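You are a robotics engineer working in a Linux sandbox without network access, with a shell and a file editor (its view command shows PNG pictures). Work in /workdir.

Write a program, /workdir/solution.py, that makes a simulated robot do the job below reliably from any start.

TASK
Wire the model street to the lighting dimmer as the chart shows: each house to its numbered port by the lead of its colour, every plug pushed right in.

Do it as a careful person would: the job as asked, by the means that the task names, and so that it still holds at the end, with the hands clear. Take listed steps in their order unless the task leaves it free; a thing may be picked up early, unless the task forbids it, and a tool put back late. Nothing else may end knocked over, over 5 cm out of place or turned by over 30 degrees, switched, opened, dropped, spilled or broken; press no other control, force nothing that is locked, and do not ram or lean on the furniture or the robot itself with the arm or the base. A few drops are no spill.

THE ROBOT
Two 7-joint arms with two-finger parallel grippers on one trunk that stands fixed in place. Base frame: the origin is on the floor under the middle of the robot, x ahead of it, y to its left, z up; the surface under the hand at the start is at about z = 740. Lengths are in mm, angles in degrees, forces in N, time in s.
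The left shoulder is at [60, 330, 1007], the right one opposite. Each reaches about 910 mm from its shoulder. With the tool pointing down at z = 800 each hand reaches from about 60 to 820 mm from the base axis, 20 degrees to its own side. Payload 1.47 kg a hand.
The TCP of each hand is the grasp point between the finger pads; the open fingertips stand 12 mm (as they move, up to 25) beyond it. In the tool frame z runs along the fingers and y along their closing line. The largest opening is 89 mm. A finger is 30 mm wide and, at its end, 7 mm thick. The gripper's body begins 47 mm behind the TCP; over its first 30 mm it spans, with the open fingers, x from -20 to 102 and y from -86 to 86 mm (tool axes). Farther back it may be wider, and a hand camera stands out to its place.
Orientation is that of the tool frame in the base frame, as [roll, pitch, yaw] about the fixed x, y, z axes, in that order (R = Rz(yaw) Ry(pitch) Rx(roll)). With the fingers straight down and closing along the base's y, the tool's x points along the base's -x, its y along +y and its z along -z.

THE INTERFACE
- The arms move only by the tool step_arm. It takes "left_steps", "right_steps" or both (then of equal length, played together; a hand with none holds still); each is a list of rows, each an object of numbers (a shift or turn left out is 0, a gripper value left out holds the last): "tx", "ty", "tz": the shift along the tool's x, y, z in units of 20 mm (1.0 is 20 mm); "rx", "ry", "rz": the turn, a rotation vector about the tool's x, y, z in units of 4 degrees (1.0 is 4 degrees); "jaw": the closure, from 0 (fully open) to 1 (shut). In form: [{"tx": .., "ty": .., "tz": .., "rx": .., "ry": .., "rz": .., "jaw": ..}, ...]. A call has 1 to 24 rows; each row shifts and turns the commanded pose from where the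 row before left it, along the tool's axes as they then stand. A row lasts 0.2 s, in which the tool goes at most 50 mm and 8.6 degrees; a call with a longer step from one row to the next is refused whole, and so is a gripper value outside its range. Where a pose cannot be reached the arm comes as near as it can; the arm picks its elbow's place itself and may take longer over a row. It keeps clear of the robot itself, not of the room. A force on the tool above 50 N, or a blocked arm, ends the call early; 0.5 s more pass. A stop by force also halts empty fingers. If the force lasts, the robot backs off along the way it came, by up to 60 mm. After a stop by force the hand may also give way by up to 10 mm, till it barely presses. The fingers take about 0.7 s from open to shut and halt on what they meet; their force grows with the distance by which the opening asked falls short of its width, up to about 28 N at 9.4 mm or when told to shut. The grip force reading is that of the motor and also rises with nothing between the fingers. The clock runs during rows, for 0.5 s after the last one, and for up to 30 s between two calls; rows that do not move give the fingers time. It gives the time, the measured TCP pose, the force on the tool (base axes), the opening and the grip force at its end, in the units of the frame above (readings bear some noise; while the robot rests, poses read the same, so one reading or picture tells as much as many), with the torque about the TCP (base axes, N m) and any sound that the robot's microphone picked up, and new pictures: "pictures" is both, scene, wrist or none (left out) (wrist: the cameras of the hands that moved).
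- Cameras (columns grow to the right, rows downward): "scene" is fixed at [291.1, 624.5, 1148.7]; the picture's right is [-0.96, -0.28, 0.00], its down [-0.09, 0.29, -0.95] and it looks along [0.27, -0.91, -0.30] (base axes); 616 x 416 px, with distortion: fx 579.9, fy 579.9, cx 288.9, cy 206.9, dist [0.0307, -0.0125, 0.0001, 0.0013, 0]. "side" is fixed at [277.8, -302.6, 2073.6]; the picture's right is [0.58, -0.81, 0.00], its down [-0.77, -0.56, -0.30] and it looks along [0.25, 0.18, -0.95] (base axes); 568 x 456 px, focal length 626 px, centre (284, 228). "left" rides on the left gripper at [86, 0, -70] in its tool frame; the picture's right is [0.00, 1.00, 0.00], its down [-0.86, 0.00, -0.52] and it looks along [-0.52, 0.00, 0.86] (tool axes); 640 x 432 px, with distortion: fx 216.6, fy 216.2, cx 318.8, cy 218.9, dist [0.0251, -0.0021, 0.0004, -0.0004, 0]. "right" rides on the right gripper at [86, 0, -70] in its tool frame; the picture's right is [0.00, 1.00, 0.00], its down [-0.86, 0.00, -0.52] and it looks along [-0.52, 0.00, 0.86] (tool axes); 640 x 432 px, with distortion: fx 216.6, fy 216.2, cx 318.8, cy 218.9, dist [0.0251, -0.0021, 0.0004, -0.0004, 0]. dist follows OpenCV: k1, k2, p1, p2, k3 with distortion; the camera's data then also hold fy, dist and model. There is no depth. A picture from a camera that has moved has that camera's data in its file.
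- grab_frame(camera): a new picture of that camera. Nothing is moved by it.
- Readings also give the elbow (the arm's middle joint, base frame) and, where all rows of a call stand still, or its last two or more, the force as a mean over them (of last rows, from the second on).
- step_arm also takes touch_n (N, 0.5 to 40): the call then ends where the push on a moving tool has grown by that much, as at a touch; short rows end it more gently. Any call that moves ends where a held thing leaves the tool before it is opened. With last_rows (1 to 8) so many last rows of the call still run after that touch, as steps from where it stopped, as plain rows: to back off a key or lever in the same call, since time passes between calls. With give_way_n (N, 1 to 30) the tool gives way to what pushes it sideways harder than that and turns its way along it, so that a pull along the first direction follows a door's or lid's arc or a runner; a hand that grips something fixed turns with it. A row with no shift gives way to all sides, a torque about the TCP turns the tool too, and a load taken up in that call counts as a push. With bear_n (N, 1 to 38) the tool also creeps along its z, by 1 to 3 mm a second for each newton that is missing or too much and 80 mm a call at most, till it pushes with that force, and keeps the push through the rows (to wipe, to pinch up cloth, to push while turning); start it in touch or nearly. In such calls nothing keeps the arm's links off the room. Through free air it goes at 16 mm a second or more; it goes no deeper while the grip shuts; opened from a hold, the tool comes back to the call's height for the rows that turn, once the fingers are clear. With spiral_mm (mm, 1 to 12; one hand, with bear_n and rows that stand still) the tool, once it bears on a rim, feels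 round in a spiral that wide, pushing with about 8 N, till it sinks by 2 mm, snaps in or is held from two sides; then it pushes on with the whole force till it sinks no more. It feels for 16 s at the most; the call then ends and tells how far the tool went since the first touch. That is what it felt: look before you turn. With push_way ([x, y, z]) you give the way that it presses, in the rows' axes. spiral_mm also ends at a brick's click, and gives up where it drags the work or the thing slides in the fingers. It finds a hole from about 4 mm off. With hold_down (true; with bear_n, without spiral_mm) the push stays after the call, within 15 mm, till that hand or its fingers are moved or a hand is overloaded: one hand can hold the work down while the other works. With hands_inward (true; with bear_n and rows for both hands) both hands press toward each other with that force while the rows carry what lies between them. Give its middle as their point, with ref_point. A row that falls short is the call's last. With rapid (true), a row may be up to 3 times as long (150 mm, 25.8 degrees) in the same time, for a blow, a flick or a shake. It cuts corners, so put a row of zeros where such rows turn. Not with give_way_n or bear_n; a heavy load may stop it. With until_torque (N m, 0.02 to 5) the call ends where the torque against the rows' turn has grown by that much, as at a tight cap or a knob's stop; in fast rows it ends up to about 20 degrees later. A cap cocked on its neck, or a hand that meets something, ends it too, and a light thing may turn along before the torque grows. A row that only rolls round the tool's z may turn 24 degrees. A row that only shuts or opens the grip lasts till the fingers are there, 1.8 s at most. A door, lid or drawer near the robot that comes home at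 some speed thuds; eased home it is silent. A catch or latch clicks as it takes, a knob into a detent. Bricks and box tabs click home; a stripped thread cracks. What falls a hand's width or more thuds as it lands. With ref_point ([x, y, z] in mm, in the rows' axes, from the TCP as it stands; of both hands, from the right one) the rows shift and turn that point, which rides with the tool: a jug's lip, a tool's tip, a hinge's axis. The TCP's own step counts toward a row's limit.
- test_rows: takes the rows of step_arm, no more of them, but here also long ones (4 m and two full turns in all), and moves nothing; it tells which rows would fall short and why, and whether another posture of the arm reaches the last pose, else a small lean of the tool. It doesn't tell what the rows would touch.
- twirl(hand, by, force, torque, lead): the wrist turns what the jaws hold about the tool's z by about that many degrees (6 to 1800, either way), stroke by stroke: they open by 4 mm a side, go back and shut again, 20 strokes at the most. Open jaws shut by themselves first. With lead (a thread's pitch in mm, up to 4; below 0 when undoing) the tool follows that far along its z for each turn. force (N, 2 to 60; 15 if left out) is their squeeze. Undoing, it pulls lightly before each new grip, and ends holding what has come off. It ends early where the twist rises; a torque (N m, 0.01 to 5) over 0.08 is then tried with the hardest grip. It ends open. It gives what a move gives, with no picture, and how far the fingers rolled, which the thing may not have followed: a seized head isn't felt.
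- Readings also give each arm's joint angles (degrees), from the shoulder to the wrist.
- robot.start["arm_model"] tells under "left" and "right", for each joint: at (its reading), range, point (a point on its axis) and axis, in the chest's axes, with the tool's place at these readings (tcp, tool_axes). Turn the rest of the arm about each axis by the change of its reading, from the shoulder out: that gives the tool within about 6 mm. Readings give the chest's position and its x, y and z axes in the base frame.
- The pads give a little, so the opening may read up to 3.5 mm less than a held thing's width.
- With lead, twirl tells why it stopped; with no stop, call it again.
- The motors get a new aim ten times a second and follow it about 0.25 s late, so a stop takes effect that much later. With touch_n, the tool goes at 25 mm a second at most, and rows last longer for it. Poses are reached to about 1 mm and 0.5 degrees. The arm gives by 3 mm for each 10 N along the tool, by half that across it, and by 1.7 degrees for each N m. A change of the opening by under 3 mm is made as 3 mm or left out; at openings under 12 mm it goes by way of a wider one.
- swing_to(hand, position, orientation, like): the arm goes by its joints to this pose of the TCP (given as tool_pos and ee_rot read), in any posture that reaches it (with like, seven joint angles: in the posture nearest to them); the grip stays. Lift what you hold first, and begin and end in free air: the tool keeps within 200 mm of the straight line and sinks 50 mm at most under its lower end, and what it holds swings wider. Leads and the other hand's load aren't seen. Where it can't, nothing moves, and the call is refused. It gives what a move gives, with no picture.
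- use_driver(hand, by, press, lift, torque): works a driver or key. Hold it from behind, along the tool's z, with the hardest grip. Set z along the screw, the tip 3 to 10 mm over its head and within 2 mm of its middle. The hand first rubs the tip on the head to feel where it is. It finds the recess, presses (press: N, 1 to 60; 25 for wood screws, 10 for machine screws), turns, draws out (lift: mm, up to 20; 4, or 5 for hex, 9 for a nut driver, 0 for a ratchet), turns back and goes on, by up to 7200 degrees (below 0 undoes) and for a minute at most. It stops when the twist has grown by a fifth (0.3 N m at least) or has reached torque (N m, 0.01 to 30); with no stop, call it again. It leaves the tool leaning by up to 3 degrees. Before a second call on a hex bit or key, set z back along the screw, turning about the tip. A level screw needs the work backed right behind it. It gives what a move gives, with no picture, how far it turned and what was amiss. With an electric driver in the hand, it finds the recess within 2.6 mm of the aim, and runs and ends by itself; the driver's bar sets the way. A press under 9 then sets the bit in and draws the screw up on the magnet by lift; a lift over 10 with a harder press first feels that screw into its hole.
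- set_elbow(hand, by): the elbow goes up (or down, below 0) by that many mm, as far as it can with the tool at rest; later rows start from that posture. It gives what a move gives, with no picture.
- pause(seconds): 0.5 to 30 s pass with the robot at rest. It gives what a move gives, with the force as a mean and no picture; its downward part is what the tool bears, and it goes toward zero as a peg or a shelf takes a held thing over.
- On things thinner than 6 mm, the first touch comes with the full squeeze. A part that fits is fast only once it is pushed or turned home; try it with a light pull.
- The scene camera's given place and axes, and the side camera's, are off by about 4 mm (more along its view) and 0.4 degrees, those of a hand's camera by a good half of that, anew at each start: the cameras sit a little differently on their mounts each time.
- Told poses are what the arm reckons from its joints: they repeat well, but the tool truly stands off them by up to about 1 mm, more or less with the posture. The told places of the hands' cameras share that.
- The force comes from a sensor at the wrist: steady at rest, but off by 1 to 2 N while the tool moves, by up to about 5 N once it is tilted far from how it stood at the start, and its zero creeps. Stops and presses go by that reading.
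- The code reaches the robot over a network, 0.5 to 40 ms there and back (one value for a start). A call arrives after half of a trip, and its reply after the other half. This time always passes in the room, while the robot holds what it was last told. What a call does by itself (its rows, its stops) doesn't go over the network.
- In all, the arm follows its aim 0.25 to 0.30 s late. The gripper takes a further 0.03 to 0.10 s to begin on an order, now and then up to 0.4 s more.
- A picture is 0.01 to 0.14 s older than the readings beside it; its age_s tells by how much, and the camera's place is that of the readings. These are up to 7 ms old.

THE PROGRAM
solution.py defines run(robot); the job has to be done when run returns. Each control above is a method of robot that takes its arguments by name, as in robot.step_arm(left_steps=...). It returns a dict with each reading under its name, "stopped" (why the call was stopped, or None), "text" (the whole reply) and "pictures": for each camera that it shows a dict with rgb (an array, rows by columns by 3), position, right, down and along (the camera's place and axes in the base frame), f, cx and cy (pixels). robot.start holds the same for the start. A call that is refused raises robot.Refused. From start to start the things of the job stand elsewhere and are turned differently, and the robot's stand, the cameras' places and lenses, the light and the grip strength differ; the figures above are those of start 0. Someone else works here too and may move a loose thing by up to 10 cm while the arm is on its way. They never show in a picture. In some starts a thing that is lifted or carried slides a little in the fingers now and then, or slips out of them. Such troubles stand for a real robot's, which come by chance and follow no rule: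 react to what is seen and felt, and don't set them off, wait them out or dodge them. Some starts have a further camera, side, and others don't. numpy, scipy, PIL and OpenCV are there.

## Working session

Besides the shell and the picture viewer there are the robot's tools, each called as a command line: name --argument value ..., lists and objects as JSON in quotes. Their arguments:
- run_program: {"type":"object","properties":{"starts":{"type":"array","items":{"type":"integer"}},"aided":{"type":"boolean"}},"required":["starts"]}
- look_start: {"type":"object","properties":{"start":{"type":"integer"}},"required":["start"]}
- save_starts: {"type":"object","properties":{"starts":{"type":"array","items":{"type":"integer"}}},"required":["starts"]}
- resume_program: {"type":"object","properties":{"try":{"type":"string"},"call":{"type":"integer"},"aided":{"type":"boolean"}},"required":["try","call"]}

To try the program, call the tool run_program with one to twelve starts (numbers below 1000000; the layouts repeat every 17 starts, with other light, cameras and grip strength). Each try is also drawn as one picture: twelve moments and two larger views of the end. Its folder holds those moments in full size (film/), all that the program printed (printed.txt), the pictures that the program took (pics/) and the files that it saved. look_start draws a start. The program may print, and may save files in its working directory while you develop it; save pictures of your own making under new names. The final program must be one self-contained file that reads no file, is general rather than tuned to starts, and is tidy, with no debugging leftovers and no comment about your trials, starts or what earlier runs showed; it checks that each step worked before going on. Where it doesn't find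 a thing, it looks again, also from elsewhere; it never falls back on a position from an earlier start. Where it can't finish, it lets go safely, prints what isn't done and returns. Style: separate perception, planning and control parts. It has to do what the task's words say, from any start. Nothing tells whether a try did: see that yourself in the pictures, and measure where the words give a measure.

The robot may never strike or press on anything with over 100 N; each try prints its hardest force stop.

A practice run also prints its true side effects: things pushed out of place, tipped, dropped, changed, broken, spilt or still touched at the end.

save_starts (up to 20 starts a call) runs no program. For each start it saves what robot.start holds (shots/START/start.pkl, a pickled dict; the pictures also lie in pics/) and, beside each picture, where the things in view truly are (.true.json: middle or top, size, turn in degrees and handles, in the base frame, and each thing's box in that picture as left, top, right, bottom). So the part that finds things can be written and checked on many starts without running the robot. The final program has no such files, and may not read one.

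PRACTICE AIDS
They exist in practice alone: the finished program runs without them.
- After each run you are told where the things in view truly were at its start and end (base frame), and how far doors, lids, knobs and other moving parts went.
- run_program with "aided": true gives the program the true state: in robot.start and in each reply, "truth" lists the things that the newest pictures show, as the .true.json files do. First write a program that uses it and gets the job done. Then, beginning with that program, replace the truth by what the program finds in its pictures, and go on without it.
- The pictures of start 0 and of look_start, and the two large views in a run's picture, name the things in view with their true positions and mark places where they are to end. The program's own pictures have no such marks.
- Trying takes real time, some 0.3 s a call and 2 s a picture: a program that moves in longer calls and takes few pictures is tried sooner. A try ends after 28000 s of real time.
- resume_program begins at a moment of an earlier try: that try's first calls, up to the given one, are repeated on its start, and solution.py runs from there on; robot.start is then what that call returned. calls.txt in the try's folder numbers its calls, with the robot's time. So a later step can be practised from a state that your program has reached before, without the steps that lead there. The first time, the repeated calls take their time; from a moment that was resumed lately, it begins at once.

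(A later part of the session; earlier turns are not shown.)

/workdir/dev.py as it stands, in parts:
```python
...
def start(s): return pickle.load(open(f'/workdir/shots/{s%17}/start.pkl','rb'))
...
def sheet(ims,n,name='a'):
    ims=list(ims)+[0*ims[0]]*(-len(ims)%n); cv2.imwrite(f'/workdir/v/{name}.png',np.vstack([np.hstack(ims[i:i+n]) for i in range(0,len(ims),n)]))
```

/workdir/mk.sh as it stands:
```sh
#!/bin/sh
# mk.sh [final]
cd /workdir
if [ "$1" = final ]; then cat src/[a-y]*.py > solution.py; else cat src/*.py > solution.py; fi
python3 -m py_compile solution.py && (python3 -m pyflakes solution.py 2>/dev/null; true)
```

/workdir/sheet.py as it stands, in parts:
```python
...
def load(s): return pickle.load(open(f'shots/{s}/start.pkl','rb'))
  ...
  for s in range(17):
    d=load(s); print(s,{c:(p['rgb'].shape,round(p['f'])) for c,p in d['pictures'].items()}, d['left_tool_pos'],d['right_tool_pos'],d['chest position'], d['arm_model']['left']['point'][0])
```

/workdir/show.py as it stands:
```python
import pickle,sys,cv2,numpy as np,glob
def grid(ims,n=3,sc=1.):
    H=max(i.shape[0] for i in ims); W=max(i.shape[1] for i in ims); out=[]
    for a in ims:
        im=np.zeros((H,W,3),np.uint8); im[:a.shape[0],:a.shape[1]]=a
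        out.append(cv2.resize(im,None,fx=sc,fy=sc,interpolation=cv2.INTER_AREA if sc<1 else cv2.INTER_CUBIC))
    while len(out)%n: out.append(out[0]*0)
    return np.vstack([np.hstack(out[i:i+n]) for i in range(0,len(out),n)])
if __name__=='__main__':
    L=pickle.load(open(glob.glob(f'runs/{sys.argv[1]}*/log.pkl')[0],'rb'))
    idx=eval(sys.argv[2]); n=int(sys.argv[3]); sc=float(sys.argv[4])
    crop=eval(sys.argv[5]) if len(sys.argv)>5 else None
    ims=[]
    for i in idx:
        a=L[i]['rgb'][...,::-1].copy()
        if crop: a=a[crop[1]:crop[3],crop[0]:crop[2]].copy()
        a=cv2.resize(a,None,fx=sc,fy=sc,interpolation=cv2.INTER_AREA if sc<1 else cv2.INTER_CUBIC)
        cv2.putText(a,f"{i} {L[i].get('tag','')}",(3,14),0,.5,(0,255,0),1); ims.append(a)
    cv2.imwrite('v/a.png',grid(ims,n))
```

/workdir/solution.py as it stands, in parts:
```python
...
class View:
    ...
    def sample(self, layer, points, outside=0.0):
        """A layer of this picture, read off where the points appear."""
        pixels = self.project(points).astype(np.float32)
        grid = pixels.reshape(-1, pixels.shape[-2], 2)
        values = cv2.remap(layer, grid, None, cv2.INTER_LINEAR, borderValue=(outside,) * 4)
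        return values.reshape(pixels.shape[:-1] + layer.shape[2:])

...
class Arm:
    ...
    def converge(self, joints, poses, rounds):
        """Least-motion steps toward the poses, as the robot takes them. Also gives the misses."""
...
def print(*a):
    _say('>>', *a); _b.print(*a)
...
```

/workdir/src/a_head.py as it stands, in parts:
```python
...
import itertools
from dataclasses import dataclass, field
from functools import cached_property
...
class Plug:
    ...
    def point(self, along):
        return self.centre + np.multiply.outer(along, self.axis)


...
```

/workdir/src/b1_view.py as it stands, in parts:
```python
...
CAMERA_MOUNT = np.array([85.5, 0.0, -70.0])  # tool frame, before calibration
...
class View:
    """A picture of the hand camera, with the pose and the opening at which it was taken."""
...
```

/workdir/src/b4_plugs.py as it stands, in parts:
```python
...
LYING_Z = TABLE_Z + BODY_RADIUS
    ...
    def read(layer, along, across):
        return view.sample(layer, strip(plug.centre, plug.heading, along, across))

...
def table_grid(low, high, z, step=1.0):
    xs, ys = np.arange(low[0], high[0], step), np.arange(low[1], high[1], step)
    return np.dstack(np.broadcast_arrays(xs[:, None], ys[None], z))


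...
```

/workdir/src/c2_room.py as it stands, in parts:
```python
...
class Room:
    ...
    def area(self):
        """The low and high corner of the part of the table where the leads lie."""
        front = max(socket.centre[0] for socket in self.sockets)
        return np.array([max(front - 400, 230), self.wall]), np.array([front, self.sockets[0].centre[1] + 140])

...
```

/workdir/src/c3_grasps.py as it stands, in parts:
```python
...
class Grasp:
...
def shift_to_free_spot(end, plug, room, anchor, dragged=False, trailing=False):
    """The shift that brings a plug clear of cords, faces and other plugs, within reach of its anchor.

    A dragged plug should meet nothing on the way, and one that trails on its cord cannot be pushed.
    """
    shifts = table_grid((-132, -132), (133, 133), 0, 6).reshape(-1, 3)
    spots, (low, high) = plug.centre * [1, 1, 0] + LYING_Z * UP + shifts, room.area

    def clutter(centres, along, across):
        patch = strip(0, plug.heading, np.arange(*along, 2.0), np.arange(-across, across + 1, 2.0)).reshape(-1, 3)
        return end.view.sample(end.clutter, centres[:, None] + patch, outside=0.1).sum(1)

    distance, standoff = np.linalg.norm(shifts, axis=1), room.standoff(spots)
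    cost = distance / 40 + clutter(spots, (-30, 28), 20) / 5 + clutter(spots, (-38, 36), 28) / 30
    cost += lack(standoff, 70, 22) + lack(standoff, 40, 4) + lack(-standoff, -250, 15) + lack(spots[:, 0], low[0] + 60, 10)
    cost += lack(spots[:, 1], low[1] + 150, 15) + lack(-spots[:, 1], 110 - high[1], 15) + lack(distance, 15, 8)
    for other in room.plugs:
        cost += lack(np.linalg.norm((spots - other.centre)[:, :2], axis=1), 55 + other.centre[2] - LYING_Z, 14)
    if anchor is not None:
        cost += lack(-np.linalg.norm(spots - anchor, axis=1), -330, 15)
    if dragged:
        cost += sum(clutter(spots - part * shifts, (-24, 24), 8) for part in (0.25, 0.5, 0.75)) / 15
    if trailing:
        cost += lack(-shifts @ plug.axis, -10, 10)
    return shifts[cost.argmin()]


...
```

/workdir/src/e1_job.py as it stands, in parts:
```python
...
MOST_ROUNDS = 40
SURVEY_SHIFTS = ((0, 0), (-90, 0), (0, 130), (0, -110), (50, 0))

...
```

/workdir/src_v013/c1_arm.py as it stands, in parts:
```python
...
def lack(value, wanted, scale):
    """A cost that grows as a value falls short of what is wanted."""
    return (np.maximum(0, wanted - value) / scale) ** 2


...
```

run_program --starts '[0,10,13,7]' --aided true

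```text
start 0: the program ran to its end; ended at 25 s after 12 calls; force stops 0; side effects: none; picture: runs/014_start0/film.png
truly, at the start (base frame, mm): red lead middle [512.0, 50.0, 742.0]; red jack plug middle [488.0, -77.0, 746.0], turned 159.0 degrees; red jack plug middle [446.0, -60.0, 746.0], turned 159.0 degrees; yellow lead middle [581.0, -378.0, 743.0]; yellow jack plug middle [605.0, -251.0, 746.0], turned -21.0 degrees; yellow jack plug middle [648.0, -268.0, 746.0], turned -21.0 degrees; green lead middle [608.0, -46.0, 742.0]; green jack plug middle [635.0, -173.0, 746.0], turned -178.0 degrees; green jack plug middle [590.0, -174.0, 746.0], turned -178.0 degrees; blue lead middle [546.0, -273.0, 742.0]; blue jack plug middle [482.0, -161.0, 746.0], turned 20.0 degrees; blue jack plug middle [525.0, -146.0, 746.0], turned 20.0 degrees; flat card box inner wall middle [573.0, 194.0, 741.0], turned to 0.0 degrees (shut 90.0, open 0.0); flat card box left front ear middle [467.0, 248.0, 741.0], turned to -0.0 degrees (shut 90.0, open 0.0); flat card box wall top middle [573.0, 221.0, 741.0], turned to -0.0 degrees (shut 90.0, open 0.0); flat card box front wall middle [573.0, 249.0, 741.0], turned to -0.0 degrees (shut 90.0, open 0.0)
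truly, at the end (base frame, mm): red lead middle [512.0, 50.0, 742.0]; red jack plug middle [488.0, -77.0, 746.0], turned 159.0 degrees; red jack plug middle [446.0, -60.0, 746.0], turned 159.0 degrees; yellow lead middle [581.0, -378.0, 743.0]; yellow jack plug middle [605.0, -251.0, 746.0], turned -21.0 degrees; yellow jack plug middle [648.0, -268.0, 746.0], turned -21.0 degrees; green lead middle [608.0, -46.0, 742.0]; green jack plug middle [635.0, -173.0, 746.0], turned -178.0 degrees; green jack plug middle [590.0, -174.0, 746.0], turned -178.0 degrees; blue lead middle [546.0, -273.0, 742.0]; blue jack plug middle [482.0, -161.0, 746.0], turned 20.0 degrees; blue jack plug middle [525.0, -146.0, 746.0], turned 20.0 degrees; wiring chart middle [904.0, -117.0, 873.0], turned -80.0 degrees; flat card box left side middle [467.0, 350.0, 741.0], turned to -0.0 degrees (shut 90.0, open 0.0); flat card box left front ear middle [467.0, 248.0, 741.0], turned to -0.0 degrees (shut 90.0, open 0.0); flat card box left back ear middle [467.0, 451.0, 741.0], turned to 0.0 degrees (shut 90.0, open 0.0)
truly, parts that move: flat card box inner wall turns from 90 (shut) to 0 (open) degrees: 0 at the start, 0 to 0 on the way, 0 at the end; flat card box left front ear turns from 90 (shut) to 0 (open) degrees: -0 at the start, -0 to -0 on the way, -0 at the end; flat card box wall top turns from 90 (shut) to 0 (open) degrees: -0 at the start, -0 to -0 on the way, -0 at the end; flat card box front wall turns from 90 (shut) to 0 (open) degrees: -0 at the start, -0 to -0 on the way, -0 at the end; flat card box left side turns from 90 (shut) to 0 (open) degrees: -0 at the start, -0 to -0 on the way, -0 at the end; flat card box left back ear turns from 90 (shut) to 0 (open) degrees: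 0 at the start, 0 to 0 on the way, 0 at the end; flat card box left lid wing turns from 90 (shut) to 0 (open) degrees: 0 at the start, 0 to 0 on the way, 0 at the end
^^^^^^^^^^^^^^^^^^^^^^^^^
  File "solution.py", line 482, in match_texts
    table = np.array([[likeness(text, label) for label in labels] for text in texts])
                       ~~~~~~~~^^^^^^^^^^^^^
  File "solution.py", line 574, in likeness
    cover, sides = view.colours[plug.colour], (-1, 1)
                   ^^^^^^^^^^^^
AttributeError: 'numpy.ndarray' object has no attribute 'colours'

start 10: the program ran to its end; ended at 29 s after 12 calls; force stops 0; side effects: none; picture: runs/014_start10/film.png
truly, at the start (base frame, mm): red lead middle [433.0, 42.0, 742.0]; red jack plug middle [409.0, -84.0, 746.0], turned 159.0 degrees; red jack plug middle [366.0, -68.0, 746.0], turned 159.0 degrees; yellow lead middle [513.0, -287.0, 743.0]; yellow jack plug middle [509.0, -157.0, 746.0], turned -14.0 degrees; yellow jack plug middle [555.0, -166.0, 746.0], turned -6.0 degrees; green lead middle [529.0, 48.0, 742.0]; green jack plug middle [536.0, -83.0, 746.0], turned 163.0 degrees; green jack plug middle [493.0, -70.0, 746.0], turned 163.0 degrees; blue lead middle [505.0, -355.0, 743.0]; blue jack plug middle [470.0, -233.0, 746.0], turned 6.0 degrees; blue jack plug middle [515.0, -225.0, 746.0], turned -2.0 degrees; flat card box inner wall middle [473.0, 194.0, 741.0], turned to 0.0 degrees (shut 90.0, open 0.0); flat card box wall top middle [473.0, 221.0, 741.0], turned to -0.0 degrees (shut 90.0, open 0.0); flat card box front wall middle [473.0, 249.0, 741.0], turned to -0.0 degrees (shut 90.0, open 0.0); flat card box left front ear middle [367.0, 248.0, 741.0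], turned to -0.0 degrees (shut 90.0, open 0.0)
truly, at the end (base frame, mm): red lead middle [433.0, 42.0, 742.0]; red jack plug middle [409.0, -84.0, 746.0], turned 159.0 degrees; red jack plug middle [366.0, -68.0, 746.0], turned 159.0 degrees; yellow lead middle [513.0, -287.0, 743.0]; yellow jack plug middle [509.0, -157.0, 746.0], turned -14.0 degrees; yellow jack plug middle [555.0, -166.0, 746.0], turned -6.0 degrees; green lead middle [529.0, 48.0, 742.0]; green jack plug middle [536.0, -83.0, 746.0], turned 163.0 degrees; green jack plug middle [493.0, -70.0, 746.0], turned 163.0 degrees; blue lead middle [505.0, -355.0, 743.0]; blue jack plug middle [470.0, -233.0, 746.0], turned 6.0 degrees; blue jack plug middle [515.0, -225.0, 746.0], turned -2.0 degrees; flat card box left side middle [367.0, 350.0, 741.0], turned to -0.0 degrees (shut 90.0, open 0.0); flat card box left front ear middle [367.0, 248.0, 741.0], turned to -0.0 degrees (shut 90.0, open 0.0); wiring chart middle [757.0, -73.0, 873.0], turned -89.0 degrees; flat card box left back ear middle [367.0, 451.0, 741.0], turned to 0.0 degrees (shut 90.0, open 0.0)
truly, parts that move: flat card box inner wall turns from 90 (shut) to 0 (open) degrees: 0 at the start, 0 to 0 on the way, 0 at the end; flat card box wall top turns from 90 (shut) to 0 (open) degrees: -0 at the start, -0 to -0 on the way, -0 at the end; flat card box front wall turns from 90 (shut) to 0 (open) degrees: -0 at the start, -0 to -0 on the way, -0 at the end; flat card box left front ear turns from 90 (shut) to 0 (open) degrees: -0 at the start, -0 to -0 on the way, -0 at the end; flat card box left side turns from 90 (shut) to 0 (open) degrees: -0 at the start, -0 to -0 on the way, -0 at the end; flat card box left back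 ear turns from 90 (shut) to 0 (open) degrees: 0 at the start, 0 to 0 on the way, 0 at the end
^^^^^^^^^^^^^^^^^^^^^^^^^
  File "solution.py", line 482, in match_texts
    table = np.array([[likeness(text, label) for label in labels] for text in texts])
                       ~~~~~~~~^^^^^^^^^^^^^
  File "solution.py", line 574, in likeness
    cover, sides = view.colours[plug.colour], (-1, 1)
                   ^^^^^^^^^^^^
AttributeError: 'numpy.ndarray' object has no attribute 'colours'

start 13: the program ran to its end; ended at 31 s after 14 calls; force stops 0; side effects: none; picture: runs/014_start13/film.png
truly, at the start (base frame, mm): red lead middle [467.0, 107.0, 742.0]; red jack plug middle [505.0, -17.0, 746.0], turned -173.0 degrees; red jack plug middle [459.0, -22.0, 746.0], turned -173.0 degrees; yellow lead middle [622.0, -296.0, 742.0]; yellow jack plug middle [617.0, -167.0, 746.0], turned -7.0 degrees; yellow jack plug middle [661.0, -173.0, 746.0], turned -7.0 degrees; green lead middle [597.0, 56.0, 742.0]; green jack plug middle [622.0, -74.0, 746.0], turned 169.0 degrees; green jack plug middle [578.0, -66.0, 746.0], turned 169.0 degrees; blue lead middle [397.0, -361.0, 728.0]; blue jack plug middle [432.0, -238.0, 746.0], turned -32.0 degrees; blue jack plug middle [473.0, -263.0, 746.0], turned -32.0 degrees; flat card box left front ear middle [467.0, 248.0, 741.0], turned to -0.0 degrees (shut 90.0, open 0.0); flat card box inner wall middle [573.0, 194.0, 741.0], turned to 0.0 degrees (shut 90.0, open 0.0); flat card box wall top middle [573.0, 221.0, 741.0], turned to -0.0 degrees (shut 90.0, open 0.0)
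truly, at the end (base frame, mm): red lead middle [467.0, 107.0, 742.0]; red jack plug middle [505.0, -17.0, 746.0], turned -173.0 degrees; red jack plug middle [459.0, -22.0, 746.0], turned -173.0 degrees; yellow lead middle [622.0, -296.0, 742.0]; yellow jack plug middle [617.0, -167.0, 746.0], turned -7.0 degrees; yellow jack plug middle [661.0, -173.0, 746.0], turned -7.0 degrees; green lead middle [597.0, 56.0, 742.0]; green jack plug middle [622.0, -74.0, 746.0], turned 169.0 degrees; green jack plug middle [578.0, -66.0, 746.0], turned 169.0 degrees; blue lead middle [397.0, -361.0, 728.0]; blue jack plug middle [432.0, -238.0, 746.0], turned -32.0 degrees; blue jack plug middle [473.0, -263.0, 746.0], turned -32.0 degrees; wiring chart middle [939.0, -96.0, 873.0], turned -101.0 degrees; flat card box left side middle [467.0, 350.0, 741.0], turned to -0.0 degrees (shut 90.0, open 0.0); flat card box left front ear middle [467.0, 248.0, 741.0], turned to -0.0 degrees (shut 90.0, open 0.0); flat card box left back ear middle [467.0, 451.0, 741.0], turned to 0.0 degrees (shut 90.0, open 0.0)
truly, parts that move: flat card box left front ear turns from 90 (shut) to 0 (open) degrees: -0 at the start, -0 to -0 on the way, -0 at the end; flat card box inner wall turns from 90 (shut) to 0 (open) degrees: 0 at the start, 0 to 0 on the way, 0 at the end; flat card box wall top turns from 90 (shut) to 0 (open) degrees: -0 at the start, -0 to -0 on the way, -0 at the end; flat card box left side turns from 90 (shut) to 0 (open) degrees: -0 at the start, -0 to -0 on the way, -0 at the end; flat card box left back ear turns from 90 (shut) to 0 (open) degrees: 0 at the start, 0 to 0 on the way, 0 at the end; flat card box left lid wing turns from 90 (shut) to 0 (open) degrees: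 0 at the start, 0 to 0 on the way, 0 at the end; flat card box front wall turns from 90 (shut) to 0 (open) degrees: -0 at the start, -0 to -0 on the way, -0 at the end; flat card box right front ear turns from 90 (shut) to 0 (open) degrees: -0 at the start, -0 to -0 on the way, -0 at the end
^^^^^^^^^^^^^^^^^^^^^^^^^
  File "solution.py", line 482, in match_texts
    table = np.array([[likeness(text, label) for label in labels] for text in texts])
                       ~~~~~~~~^^^^^^^^^^^^^
  File "solution.py", line 574, in likeness
    cover, sides = view.colours[plug.colour], (-1, 1)
                   ^^^^^^^^^^^^
AttributeError: 'numpy.ndarray' object has no attribute 'colours'

start 7: the program ran to its end; ended at 26 s after 12 calls; force stops 0; side effects: none; picture: runs/014_start7/film.png
truly, at the start (base frame, mm): red lead middle [540.0, 80.0, 743.0]; red jack plug middle [514.0, -47.0, 746.0], turned 158.0 degrees; red jack plug middle [471.0, -27.0, 746.0], turned 160.0 degrees; yellow lead middle [562.0, -421.0, 743.0]; yellow jack plug middle [549.0, -294.0, 746.0], turned -26.0 degrees; yellow jack plug middle [589.0, -313.0, 746.0], turned -26.0 degrees; green lead middle [502.0, 53.0, 743.0]; green jack plug middle [602.0, -31.0, 746.0], turned -141.0 degrees; green jack plug middle [566.0, -58.0, 746.0], turned -143.0 degrees; blue lead middle [601.0, -339.0, 742.0]; blue jack plug middle [582.0, -211.0, 746.0], turned -2.0 degrees; blue jack plug middle [628.0, -212.0, 746.0], turned -2.0 degrees; flat card box inner wall middle [573.0, 194.0, 741.0], turned to 0.0 degrees (shut 90.0, open 0.0); flat card box left front ear middle [467.0, 248.0, 741.0], turned to -0.0 degrees (shut 90.0, open 0.0); flat card box wall top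 middle [573.0, 221.0, 741.0], turned to -0.0 degrees (shut 90.0, open 0.0); flat card box front wall middle [573.0, 249.0, 741.0], turned to -0.0 degrees (shut 90.0, open 0.0)
truly, at the end (base frame, mm): red lead middle [540.0, 80.0, 743.0]; red jack plug middle [514.0, -47.0, 746.0], turned 158.0 degrees; red jack plug middle [471.0, -27.0, 746.0], turned 160.0 degrees; yellow lead middle [562.0, -421.0, 743.0]; yellow jack plug middle [549.0, -294.0, 746.0], turned -26.0 degrees; yellow jack plug middle [589.0, -313.0, 746.0], turned -26.0 degrees; green lead middle [502.0, 53.0, 743.0]; green jack plug middle [602.0, -31.0, 746.0], turned -141.0 degrees; green jack plug middle [566.0, -58.0, 746.0], turned -143.0 degrees; blue lead middle [601.0, -339.0, 742.0]; blue jack plug middle [582.0, -211.0, 746.0], turned -2.0 degrees; blue jack plug middle [628.0, -212.0, 746.0], turned -2.0 degrees; wiring chart middle [917.0, -225.0, 873.0], turned -101.0 degrees; flat card box left side middle [467.0, 350.0, 741.0], turned to -0.0 degrees (shut 90.0, open 0.0); flat card box left front ear middle [467.0, 248.0, 741.0], turned to -0.0 degrees (shut 90.0, open 0.0); flat card box left back ear middle [467.0, 451.0, 741.0], turned to 0.0 degrees (shut 90.0, open 0.0)
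truly, parts that move: flat card box inner wall turns from 90 (shut) to 0 (open) degrees: 0 at the start, 0 to 0 on the way, 0 at the end; flat card box left front ear turns from 90 (shut) to 0 (open) degrees: -0 at the start, -0 to -0 on the way, -0 at the end; flat card box wall top turns from 90 (shut) to 0 (open) degrees: -0 at the start, -0 to -0 on the way, -0 at the end; flat card box front wall turns from 90 (shut) to 0 (open) degrees: -0 at the start, -0 to -0 on the way, -0 at the end; flat card box left side turns from 90 (shut) to 0 (open) degrees: -0 at the start, -0 to -0 on the way, -0 at the end; flat card box left back ear turns from 90 (shut) to 0 (open) degrees: 0 at the start, 0 to 0 on the way, 0 at the end; flat card box left lid wing turns from 90 (shut) to 0 (open) degrees: 0 at the start, 0 to 0 on the way, 0 at the end; flat card box right front ear turns from 90 (shut) to 0 (open) degrees: -0 at the start, -0 to -0 on the way, -0 at the end
^^^^^^^^^^^^^^^^^^^^^^^^^
  File "solution.py", line 482, in match_texts
    table = np.array([[likeness(text, label) for label in labels] for text in texts])
                       ~~~~~~~~^^^^^^^^^^^^^
  File "solution.py", line 574, in likeness
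    cover, sides = view.colours[plug.colour], (-1, 1)
                   ^^^^^^^^^^^^
AttributeError: 'numpy.ndarray' object has no attribute 'colours'
```

```bash
cd /workdir && sed -i 's/\blikeness(view, /plug_quality(view, /g' src/b4_plugs.py && sed -i 's/from dataclasses import dataclass, field/from dataclasses import dataclass/' src/a_head.py && cat >> mk.sh <<'E'
python3 - <<'P'
import ast,collections,glob
src=''.join(open(f).read() for f in sorted(glob.glob('/workdir/src/[a-y]*.py'))); t=ast.parse(src); names=[]
for n in t.body:
    if isinstance(n,(ast.FunctionDef,ast.ClassDef)): names.append(n.name)
    elif isinstance(n,ast.Assign): names+=[x.id for y in n.targets for x in ast.walk(y) if isinstance(x,ast.Name)]
d=[k for k,v in collections.Counter(names).items() if v>1]
if d: print('DUPLICATES',d)
used=collections.Counter([x.id for x in ast.walk(t) if isinstance(x,ast.Name) and isinstance(x.ctx,ast.Load)]+[x.attr for x in ast.walk(t) if isinstance(x,ast.Attribute)])
meth=[m.name for n in t.body if isinstance(n,ast.ClassDef) for m in n.body if isinstance(m,ast.FunctionDef) and not m.name.startswith('__')]
u=[n for n in names+meth if not used[n] and n!='run']
if u: print('UNUSED',u)
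P
E
cat > mock.py <<'E'
# smoke test: kinematic mock robot, pictures warped from a logged survey
import sys,os,pickle,numpy as np,cv2
from scipy.spatial.transform import Rotation as Ro
run,st=sys.argv[1:3]; base=int(sys.argv[3]) if len(sys.argv)>3 else 5
L=pickle.load(open(f'/workdir/runs/{run}_start{st}/log.pkl','rb')); S=pickle.load(open(f'/workdir/shots/{int(st)%17}/start.pkl','rb'))
os.makedirs('/tmp/mock',exist_ok=True); os.chdir('/tmp/mock'); G={}; exec(open('/workdir/solution.py').read(),G)
G['MOST_ROUNDS']=int(sys.argv[4]) if len(sys.argv)>4 else 11
class Robot:
    class Refused(Exception): pass
    def __init__(s): s.start=S; s.s=dict(S,text='',stopped=None); s.n=0; s.arm=G['Arm'](S,'right'); s.push=0
    def out(s,p,R,q=None):
        q=np.array(s.s['right_joint angles']) if q is None else np.array(q)
        for pose in np.linspace(G['pose_from_axes'](p,R),G['pose_from_axes'](p,R),2): q=s.arm.converge(q[None],pose[None],6)[0][0]
        s.s=dict(s.s,right_tool_pos=list(p),right_ee_rot=list(Ro.from_matrix(R).as_euler('xyz',degrees=True))); s.s['right_joint angles']=list(q); return s.s
    def step_arm(s,right_steps=None,left_steps=None,**k):
        s.s=dict(s.s,stopped=None,heard='snap' if 'ref_point' in k else '',time_s=s.s['time_s']+1)
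        if right_steps is None: return s.s
        p=np.array(s.s['right_tool_pos']); R=Ro.from_euler('xyz',s.s['right_ee_rot'],degrees=True).as_matrix(); assert 0<len(right_steps)<=24
        for r in right_steps:
            t=20*np.array([r.get(a,0) for a in('tx','ty','tz')]); w=4*np.array([r.get(a,0) for a in('rx','ry','rz')]); assert np.linalg.norm(t)<=50 and np.linalg.norm(w)<=8.6,r
            p=p+R@t; R=R@Ro.from_rotvec(w,degrees=True).as_matrix()
            if 'jaw' in r: assert 0<=r['jaw']<=1; s.s['right_opening']=max(88.7*(1-r['jaw']),12 if r['jaw']==1 else 0)
            if p[2]<765.2: p[2]=765.2
            s.out(p,R)
        return s.s
    def swing_to(s,hand,position,orientation,like): return s.out(np.array(position),Ro.from_euler('xyz',orientation,degrees=True).as_matrix(),like)
    def grab_frame(s,camera):
        s.n+=1
        if s.n<=5: return dict(pictures={camera:L[s.n-1]})
        l=L[base]; p=np.array(s.s['right_tool_pos']); R=Ro.from_euler('xyz',s.s['right_ee_rot'],degrees=True).as_matrix()
        A=R@l['tool'].T@np.array([l['right'],l['down'],l['along']]).T; u,v=np.meshgrid(np.arange(640),np.arange(432))
        x,y=(u-l['cx'])/l['f'],(v-l['cy'])/l['f']; k=1-l['dist'][0]*(x*x+y*y); d=np.dstack([x*k,y*k,1+0*x])@A.T; c=p+R@[85.5,0,-70]
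        P=c+d*np.clip((746-c[2])/np.minimum(d[...,2:],-1e-3),0,3000); V=G['View'](l,l['tcp'],l['tool'],l['opening'],G['CAMERA_MOUNT'])
        return dict(pictures={camera:dict(l,rgb=V.sample(V.rgb,P,100).astype(np.uint8),right=A[:,0],down=A[:,1],along=A[:,2])})
G['run'](Robot())
E
./mk.sh; time python3 mock.py 013 10 5 | cut -c1-200 | tail -12; grep -E "^#|>>|cpu" /tmp/mock/trace.txt | cut -c1-170 | head -40
```

```text
Not done: the red lead's plug in its port.
Not done: the yellow lead's plug in its port.
# choose_plug [green[536.1, -82.5, 746.0] h-107 q0.93, G[530.8, -72.6, 767.8, -106.7, 0.0, 20.0] o18 w12 touch firm e0 c3.2]
# approach [green[537.1, -84.7, 746.0] h-107 q1.03, G[531.8, -74.8, 767.8, -106.8, 0.0, 20.0] o18 w12 touch firm e0 c3.5, [green->[569.1, -55.6, 774.1], 0, 106.47]]
# grip True
# press True
# choose_plug [yellow[554.0, -168.4, 746.0] h82 q0.95, G[538.9, -168.5, 771.5, -7.6, 12.0, 0.0] o33 w26 touch loose e0 c11.2]
# approach [yellow[556.1, -170.1, 746.0] h83 q0.94, G[541.0, -170.2, 771.5, -7.3, 12.0, 0.0] o33 w26 touch loose e0 c12.5, [yellow->[569.3, 4.2, 774.1], 0, 7.28]]
# grip True
# free_spot [-132, 6, 0]
# choose_plug [blue[514.6, -227.1, 746.0] h87 q1.01, G[510.6, -234.9, 766.8, 87.0, 0.0, -10.0] o24 w12 touch firm e0 c0.7]
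# approach [blue[513.8, -228.8, 746.0] h86 q1.02, G[509.6, -236.5, 766.8, 86.4, 0.0, -10.0] o24 w12 touch firm e0 c0.9, [blue->[567.8, -295.8, 775.1], 0, -86.98]]
# grip True
# press True
# choose_plug [blue[514.6, -227.1, 746.0] h87 q1.01, G[510.6, -234.9, 766.8, 87.0, 0.0, -10.0] o24 w12 touch firm e0 c0.7]
# approach [blue[513.8, -228.8, 746.0] h86 q1.02, G[509.6, -236.5, 766.8, 86.4, 0.0, -10.0] o24 w12 touch firm e0 c0.9, [blue->[568.8, -115.3, 774.1], 0, 272.7]]
# grip True
# press True
# choose_plug [green[536.1, -82.5, 746.0] h-107 q0.93, G[527.6, -83.1, 767.8, -106.7, 0.0, 20.0] o18 w12 touch loose e0 c9.0]
# approach [green[537.0, -85.2, 746.0] h-107 q1.03, G[531.7, -75.3, 767.8, -106.7, 0.0, 20.0] o18 w12 touch firm e0 c4.5, [green->[567.9, -345.2, 775.1], -10, 106.79]]
# grip True
# press True
# choose_plug [yellow[508.0, -159.6, 746.0] h75 q0.90, G[502.4, -166.4, 766.8, 75.2, 0.0, -10.0] o24 w12 touch firm e0 c0.4]
# approach [yellow[506.9, -159.8, 746.0] h75 q0.94, G[501.4, -166.6, 766.8, 75.3, 0.0, -10.0] o24 w12 touch firm e0 c0.8, [yellow->[569.3, 4.2, 774.1], 0, 284.5]]
# grip True
# press True
# choose_plug [yellow[554.2, -169.2, 746.0] h82 q0.93, G[539.1, -169.1, 771.5, -7.9, 12.0, 0.0] o33 w26 touch loose e0 c14.5]
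# approach [yellow[556.2, -169.9, 746.0] h82 q0.96, G[541.1, -169.9, 771.5, -7.6, 12.0, 0.0] o33 w26 touch loose e0 c15.6, [yellow->[567.7, -197.0, 775.1], -10, 7.97]]
# grip True
# free_spot [-132, 12, 0]
# choose_plug [yellow[554.3, -169.2, 746.0] h82 q0.92, G[539.2, -169.1, 771.5, -8.0, 12.0, 0.0] o33 w26 touch loose e0 c17.5]
# approach [yellow[556.0, -169.8, 746.0] h83 q0.94, G[540.9, -170.0, 771.5, -6.9, 12.0, 0.0] o33 w26 touch loose e0 c18.4, [yellow->[567.7, -197.0, 775.1], 0, 8.03]]
# grip True
# free_spot [-132, 6, 0]
# choose_plug [yellow[554.3, -169.2, 746.0] h82 q0.92, G[536.9, -166.3, 770.9, -16.0, 12.0, 0.0] o33 w26 touch loose e0 c20.3]
# approach [yellow[556.1, -169.8, 746.0] h83 q0.93, G[541.0, -170.0, 771.5, -6.8, 12.0, 0.0] o33 w26 touch loose e0 c21.5, [yellow->[567.7, -197.0, 775.1], 0, 16.03]]
# grip True
# free_spot [-132, 6, 0]
# choose_plug [yellow[554.3, -169.2, 746.0] h82 q0.92, G[536.9, -166.3, 770.9, -16.0, 12.0, 0.0] o33 w26 touch loose e0 c20.3]
# approach [yellow[556.1, -169.8, 746.0] h83 q0.93, G[541.0, -170.0, 771.5, -6.8, 12.0, 0.0] o33 w26 touch loose e0 c24.5, [yellow->[567.7, -197.0, 775.1], 0, 16.03]]
# grip True
# free_spot [-132, 6, 0]
real	0m39.207s
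user	0m38.128s
sys	0m1.414s
```

```bash
cd /workdir && cat > t.py <<'E'
from dev import *
ims=[]
for s in (0,1,11,13,10,15):
    S=start(s); p=S['pictures']['right']
    v=View(p,np.array(S['right_tool_pos']),Rotation.from_euler('xyz',S['right_ee_rot'],degrees=True).as_matrix(),88.7,CAMERA_MOUNT)
    g=table_grid((200,-620),(760,320),740,2)[::-1,::-1]
    im=v.sample(v.rgb,g)
    p=S['pictures']['left']; w=View(p,np.array(S['left_tool_pos']),Rotation.from_euler('xyz',S['left_ee_rot'],degrees=True).as_matrix(),88.7,CAMERA_MOUNT)
    if 'side' in S['pictures']:
        p=S['pictures']['side']; w=View(p,np.array(p['position']),np.eye(3),88.7,np.zeros(3))
    im2=w.sample(w.rgb,g); im=np.where(im.sum(2,keepdims=True)>0,im,im2)
    im=np.ascontiguousarray(im[...,::-1].astype(np.uint8))
    for x in (300,400,500): cv2.line(im,(0,(760-x)//2),(20,(760-x)//2),(0,255,255),1); cv2.putText(im,str(x),(22,(760-x)//2+4),0,.4,(0,255,255),1)
    cv2.putText(im,str(s),(5,15),0,.5,(255,255,255),1); ims.append(im)
sheet(ims,3,'b')
E
python3 t.py
```

```text
(no output)
```

View /workdir/v/b.png

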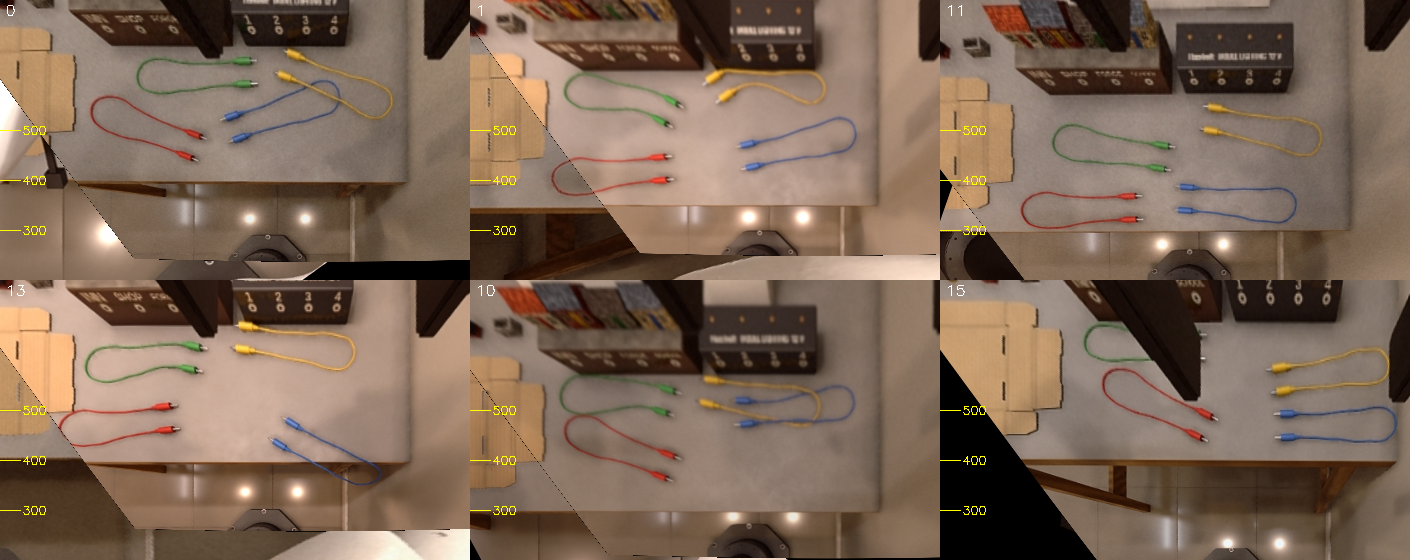

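```bash
cd /workdir && python3 - <<'E'
s=open('src/c3_grasps.py').read()
a=s.index("    distance, standoff = np.linalg.norm(shifts"); b=s.index("    if trailing:")
s=s[:a]+'''    def crowding(centres, wanted):
        cost = 0
        for other in room.plugs:
            gaps = np.linalg.norm((centres[:, None] - other.point([-15, 0, 12, 25]))[..., :2], axis=2).min(1)
            cost = cost + lack(gaps, wanted + 0.6 * (other.centre[2] - LYING_Z), 6)
        return cost

    distance, standoff = np.linalg.norm(shifts, axis=1), room.standoff(spots)
    cost = distance / 40 + lack(distance, 15, 8) + crowding(spots, 36)
    cost += clutter(spots, (-30, 28), 20) / 5 + clutter(spots, (-38, 36), 28) / 40
    cost += lack(standoff, 70, 25) + lack(standoff, 36, 3) + lack(-standoff, -200, 10)
    cost += lack(spots[:, 1], low[1] + 150, 15) + lack(-spots[:, 1], 110 - high[1], 15)
    if anchor is not None:
        cost += lack(-np.linalg.norm(spots - anchor, axis=1), -330, 15)
    if dragged:
        way = [spots - part * shifts for part in (0.2, 0.4, 0.6, 0.8)]
        cost += distance / 60 + sum(clutter(centres, (-24, 24), 10) / 15 + crowding(centres, 20) for centres in way)
'''+s[b:]
open('src/c3_grasps.py','w').write(s)
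s=open('src/c2_room.py').read()
s=s.replace("np.array([max(front - 400, 230), self.wall])","np.array([front - 290, self.wall])")
open('src/c2_room.py','w').write(s)
s=open('src/e1_job.py').read()
s=s.replace("((0, 0), (-90, 0), (0, 130), (0, -110), (50, 0))","((0, 0), (-50, 0), (0, 130), (0, -110), (60, 0))")
open('src/e1_job.py','w').write(s)
E
./mk.sh; for a in "013 10" "011 13" "013 1"; do python3 mock.py $a 5 4 >/dev/null; grep -E "^# (approach|free)|>> T|Error" /tmp/mock/trace.txt | cut -c1-130 | head -5; done
```

```text
# approach [green[537.1, -84.7, 746.0] h-107 q1.03, G[531.8, -74.8, 767.8, -106.8, 0.0, 20.0] o18 w12 touch firm e0 c3.5, [green->
# approach [yellow[556.1, -170.1, 746.0] h83 q0.94, G[541.0, -170.2, 771.5, -7.3, 12.0, 0.0] o33 w26 touch loose e0 c12.5, [yellow
# free_spot [-18, -6, 0]
# approach [blue[513.8, -228.8, 746.0] h86 q1.02, G[509.6, -236.5, 766.8, 86.4, 0.0, -10.0] o24 w12 touch firm e0 c0.9, [blue->[56
# approach [blue[513.8, -228.8, 746.0] h86 q1.02, G[509.6, -236.5, 766.8, 86.4, 0.0, -10.0] o24 w12 touch firm e0 c0.9, [blue->[56
# approach [green[623.3, -75.0, 746.0] h-99 q0.98, G[620.8, -66.6, 766.8, -98.6, 0.0, 10.0] o18 w12 touch firm e0 c1.3, [green->[6
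# approach [yellow[661.5, -175.4, 746.0] h80 q0.96, G[643.3, -176.8, 770.9, -1.8, 12.0, 0.0] o33 w26 touch loose e0 c16.2, [yellow
# free_spot [-30, -72, 0]
# approach [yellow[612.9, -169.0, 746.0] h81 q0.93, G[608.0, -176.3, 766.8, 80.8, 0.0, -10.0] o24 w12 touch firm e0 c1.5, [yellow-
# approach [yellow[661.3, -175.3, 746.0] h81 q0.94, G[643.1, -176.9, 770.9, -1.2, 12.0, 0.0] o33 w26 touch loose e0 c19.0, [yellow
# approach [yellow[562.8, -192.9, 746.0] h125 q0.87, G[564.4, -201.5, 766.8, 124.9, 0.0, -10.0] o24 w12 touch firm e0 c0.6, [yello
# approach [yellow[562.8, -192.9, 746.0] h125 q0.87, G[564.4, -201.5, 766.8, 124.9, 0.0, -10.0] o24 w12 touch firm e0 c0.6, [yello
# approach [green[552.9, -87.2, 746.0] h-119 q1.06, G[553.6, -78.4, 766.8, -119.1, 0.0, 10.0] o24 w12 touch firm e0 c0.5, [green->
# approach [green[552.9, -87.2, 746.0] h-119 q1.06, G[553.6, -78.4, 766.8, -119.1, 0.0, 10.0] o24 w12 touch firm e0 c0.5, [green->
```

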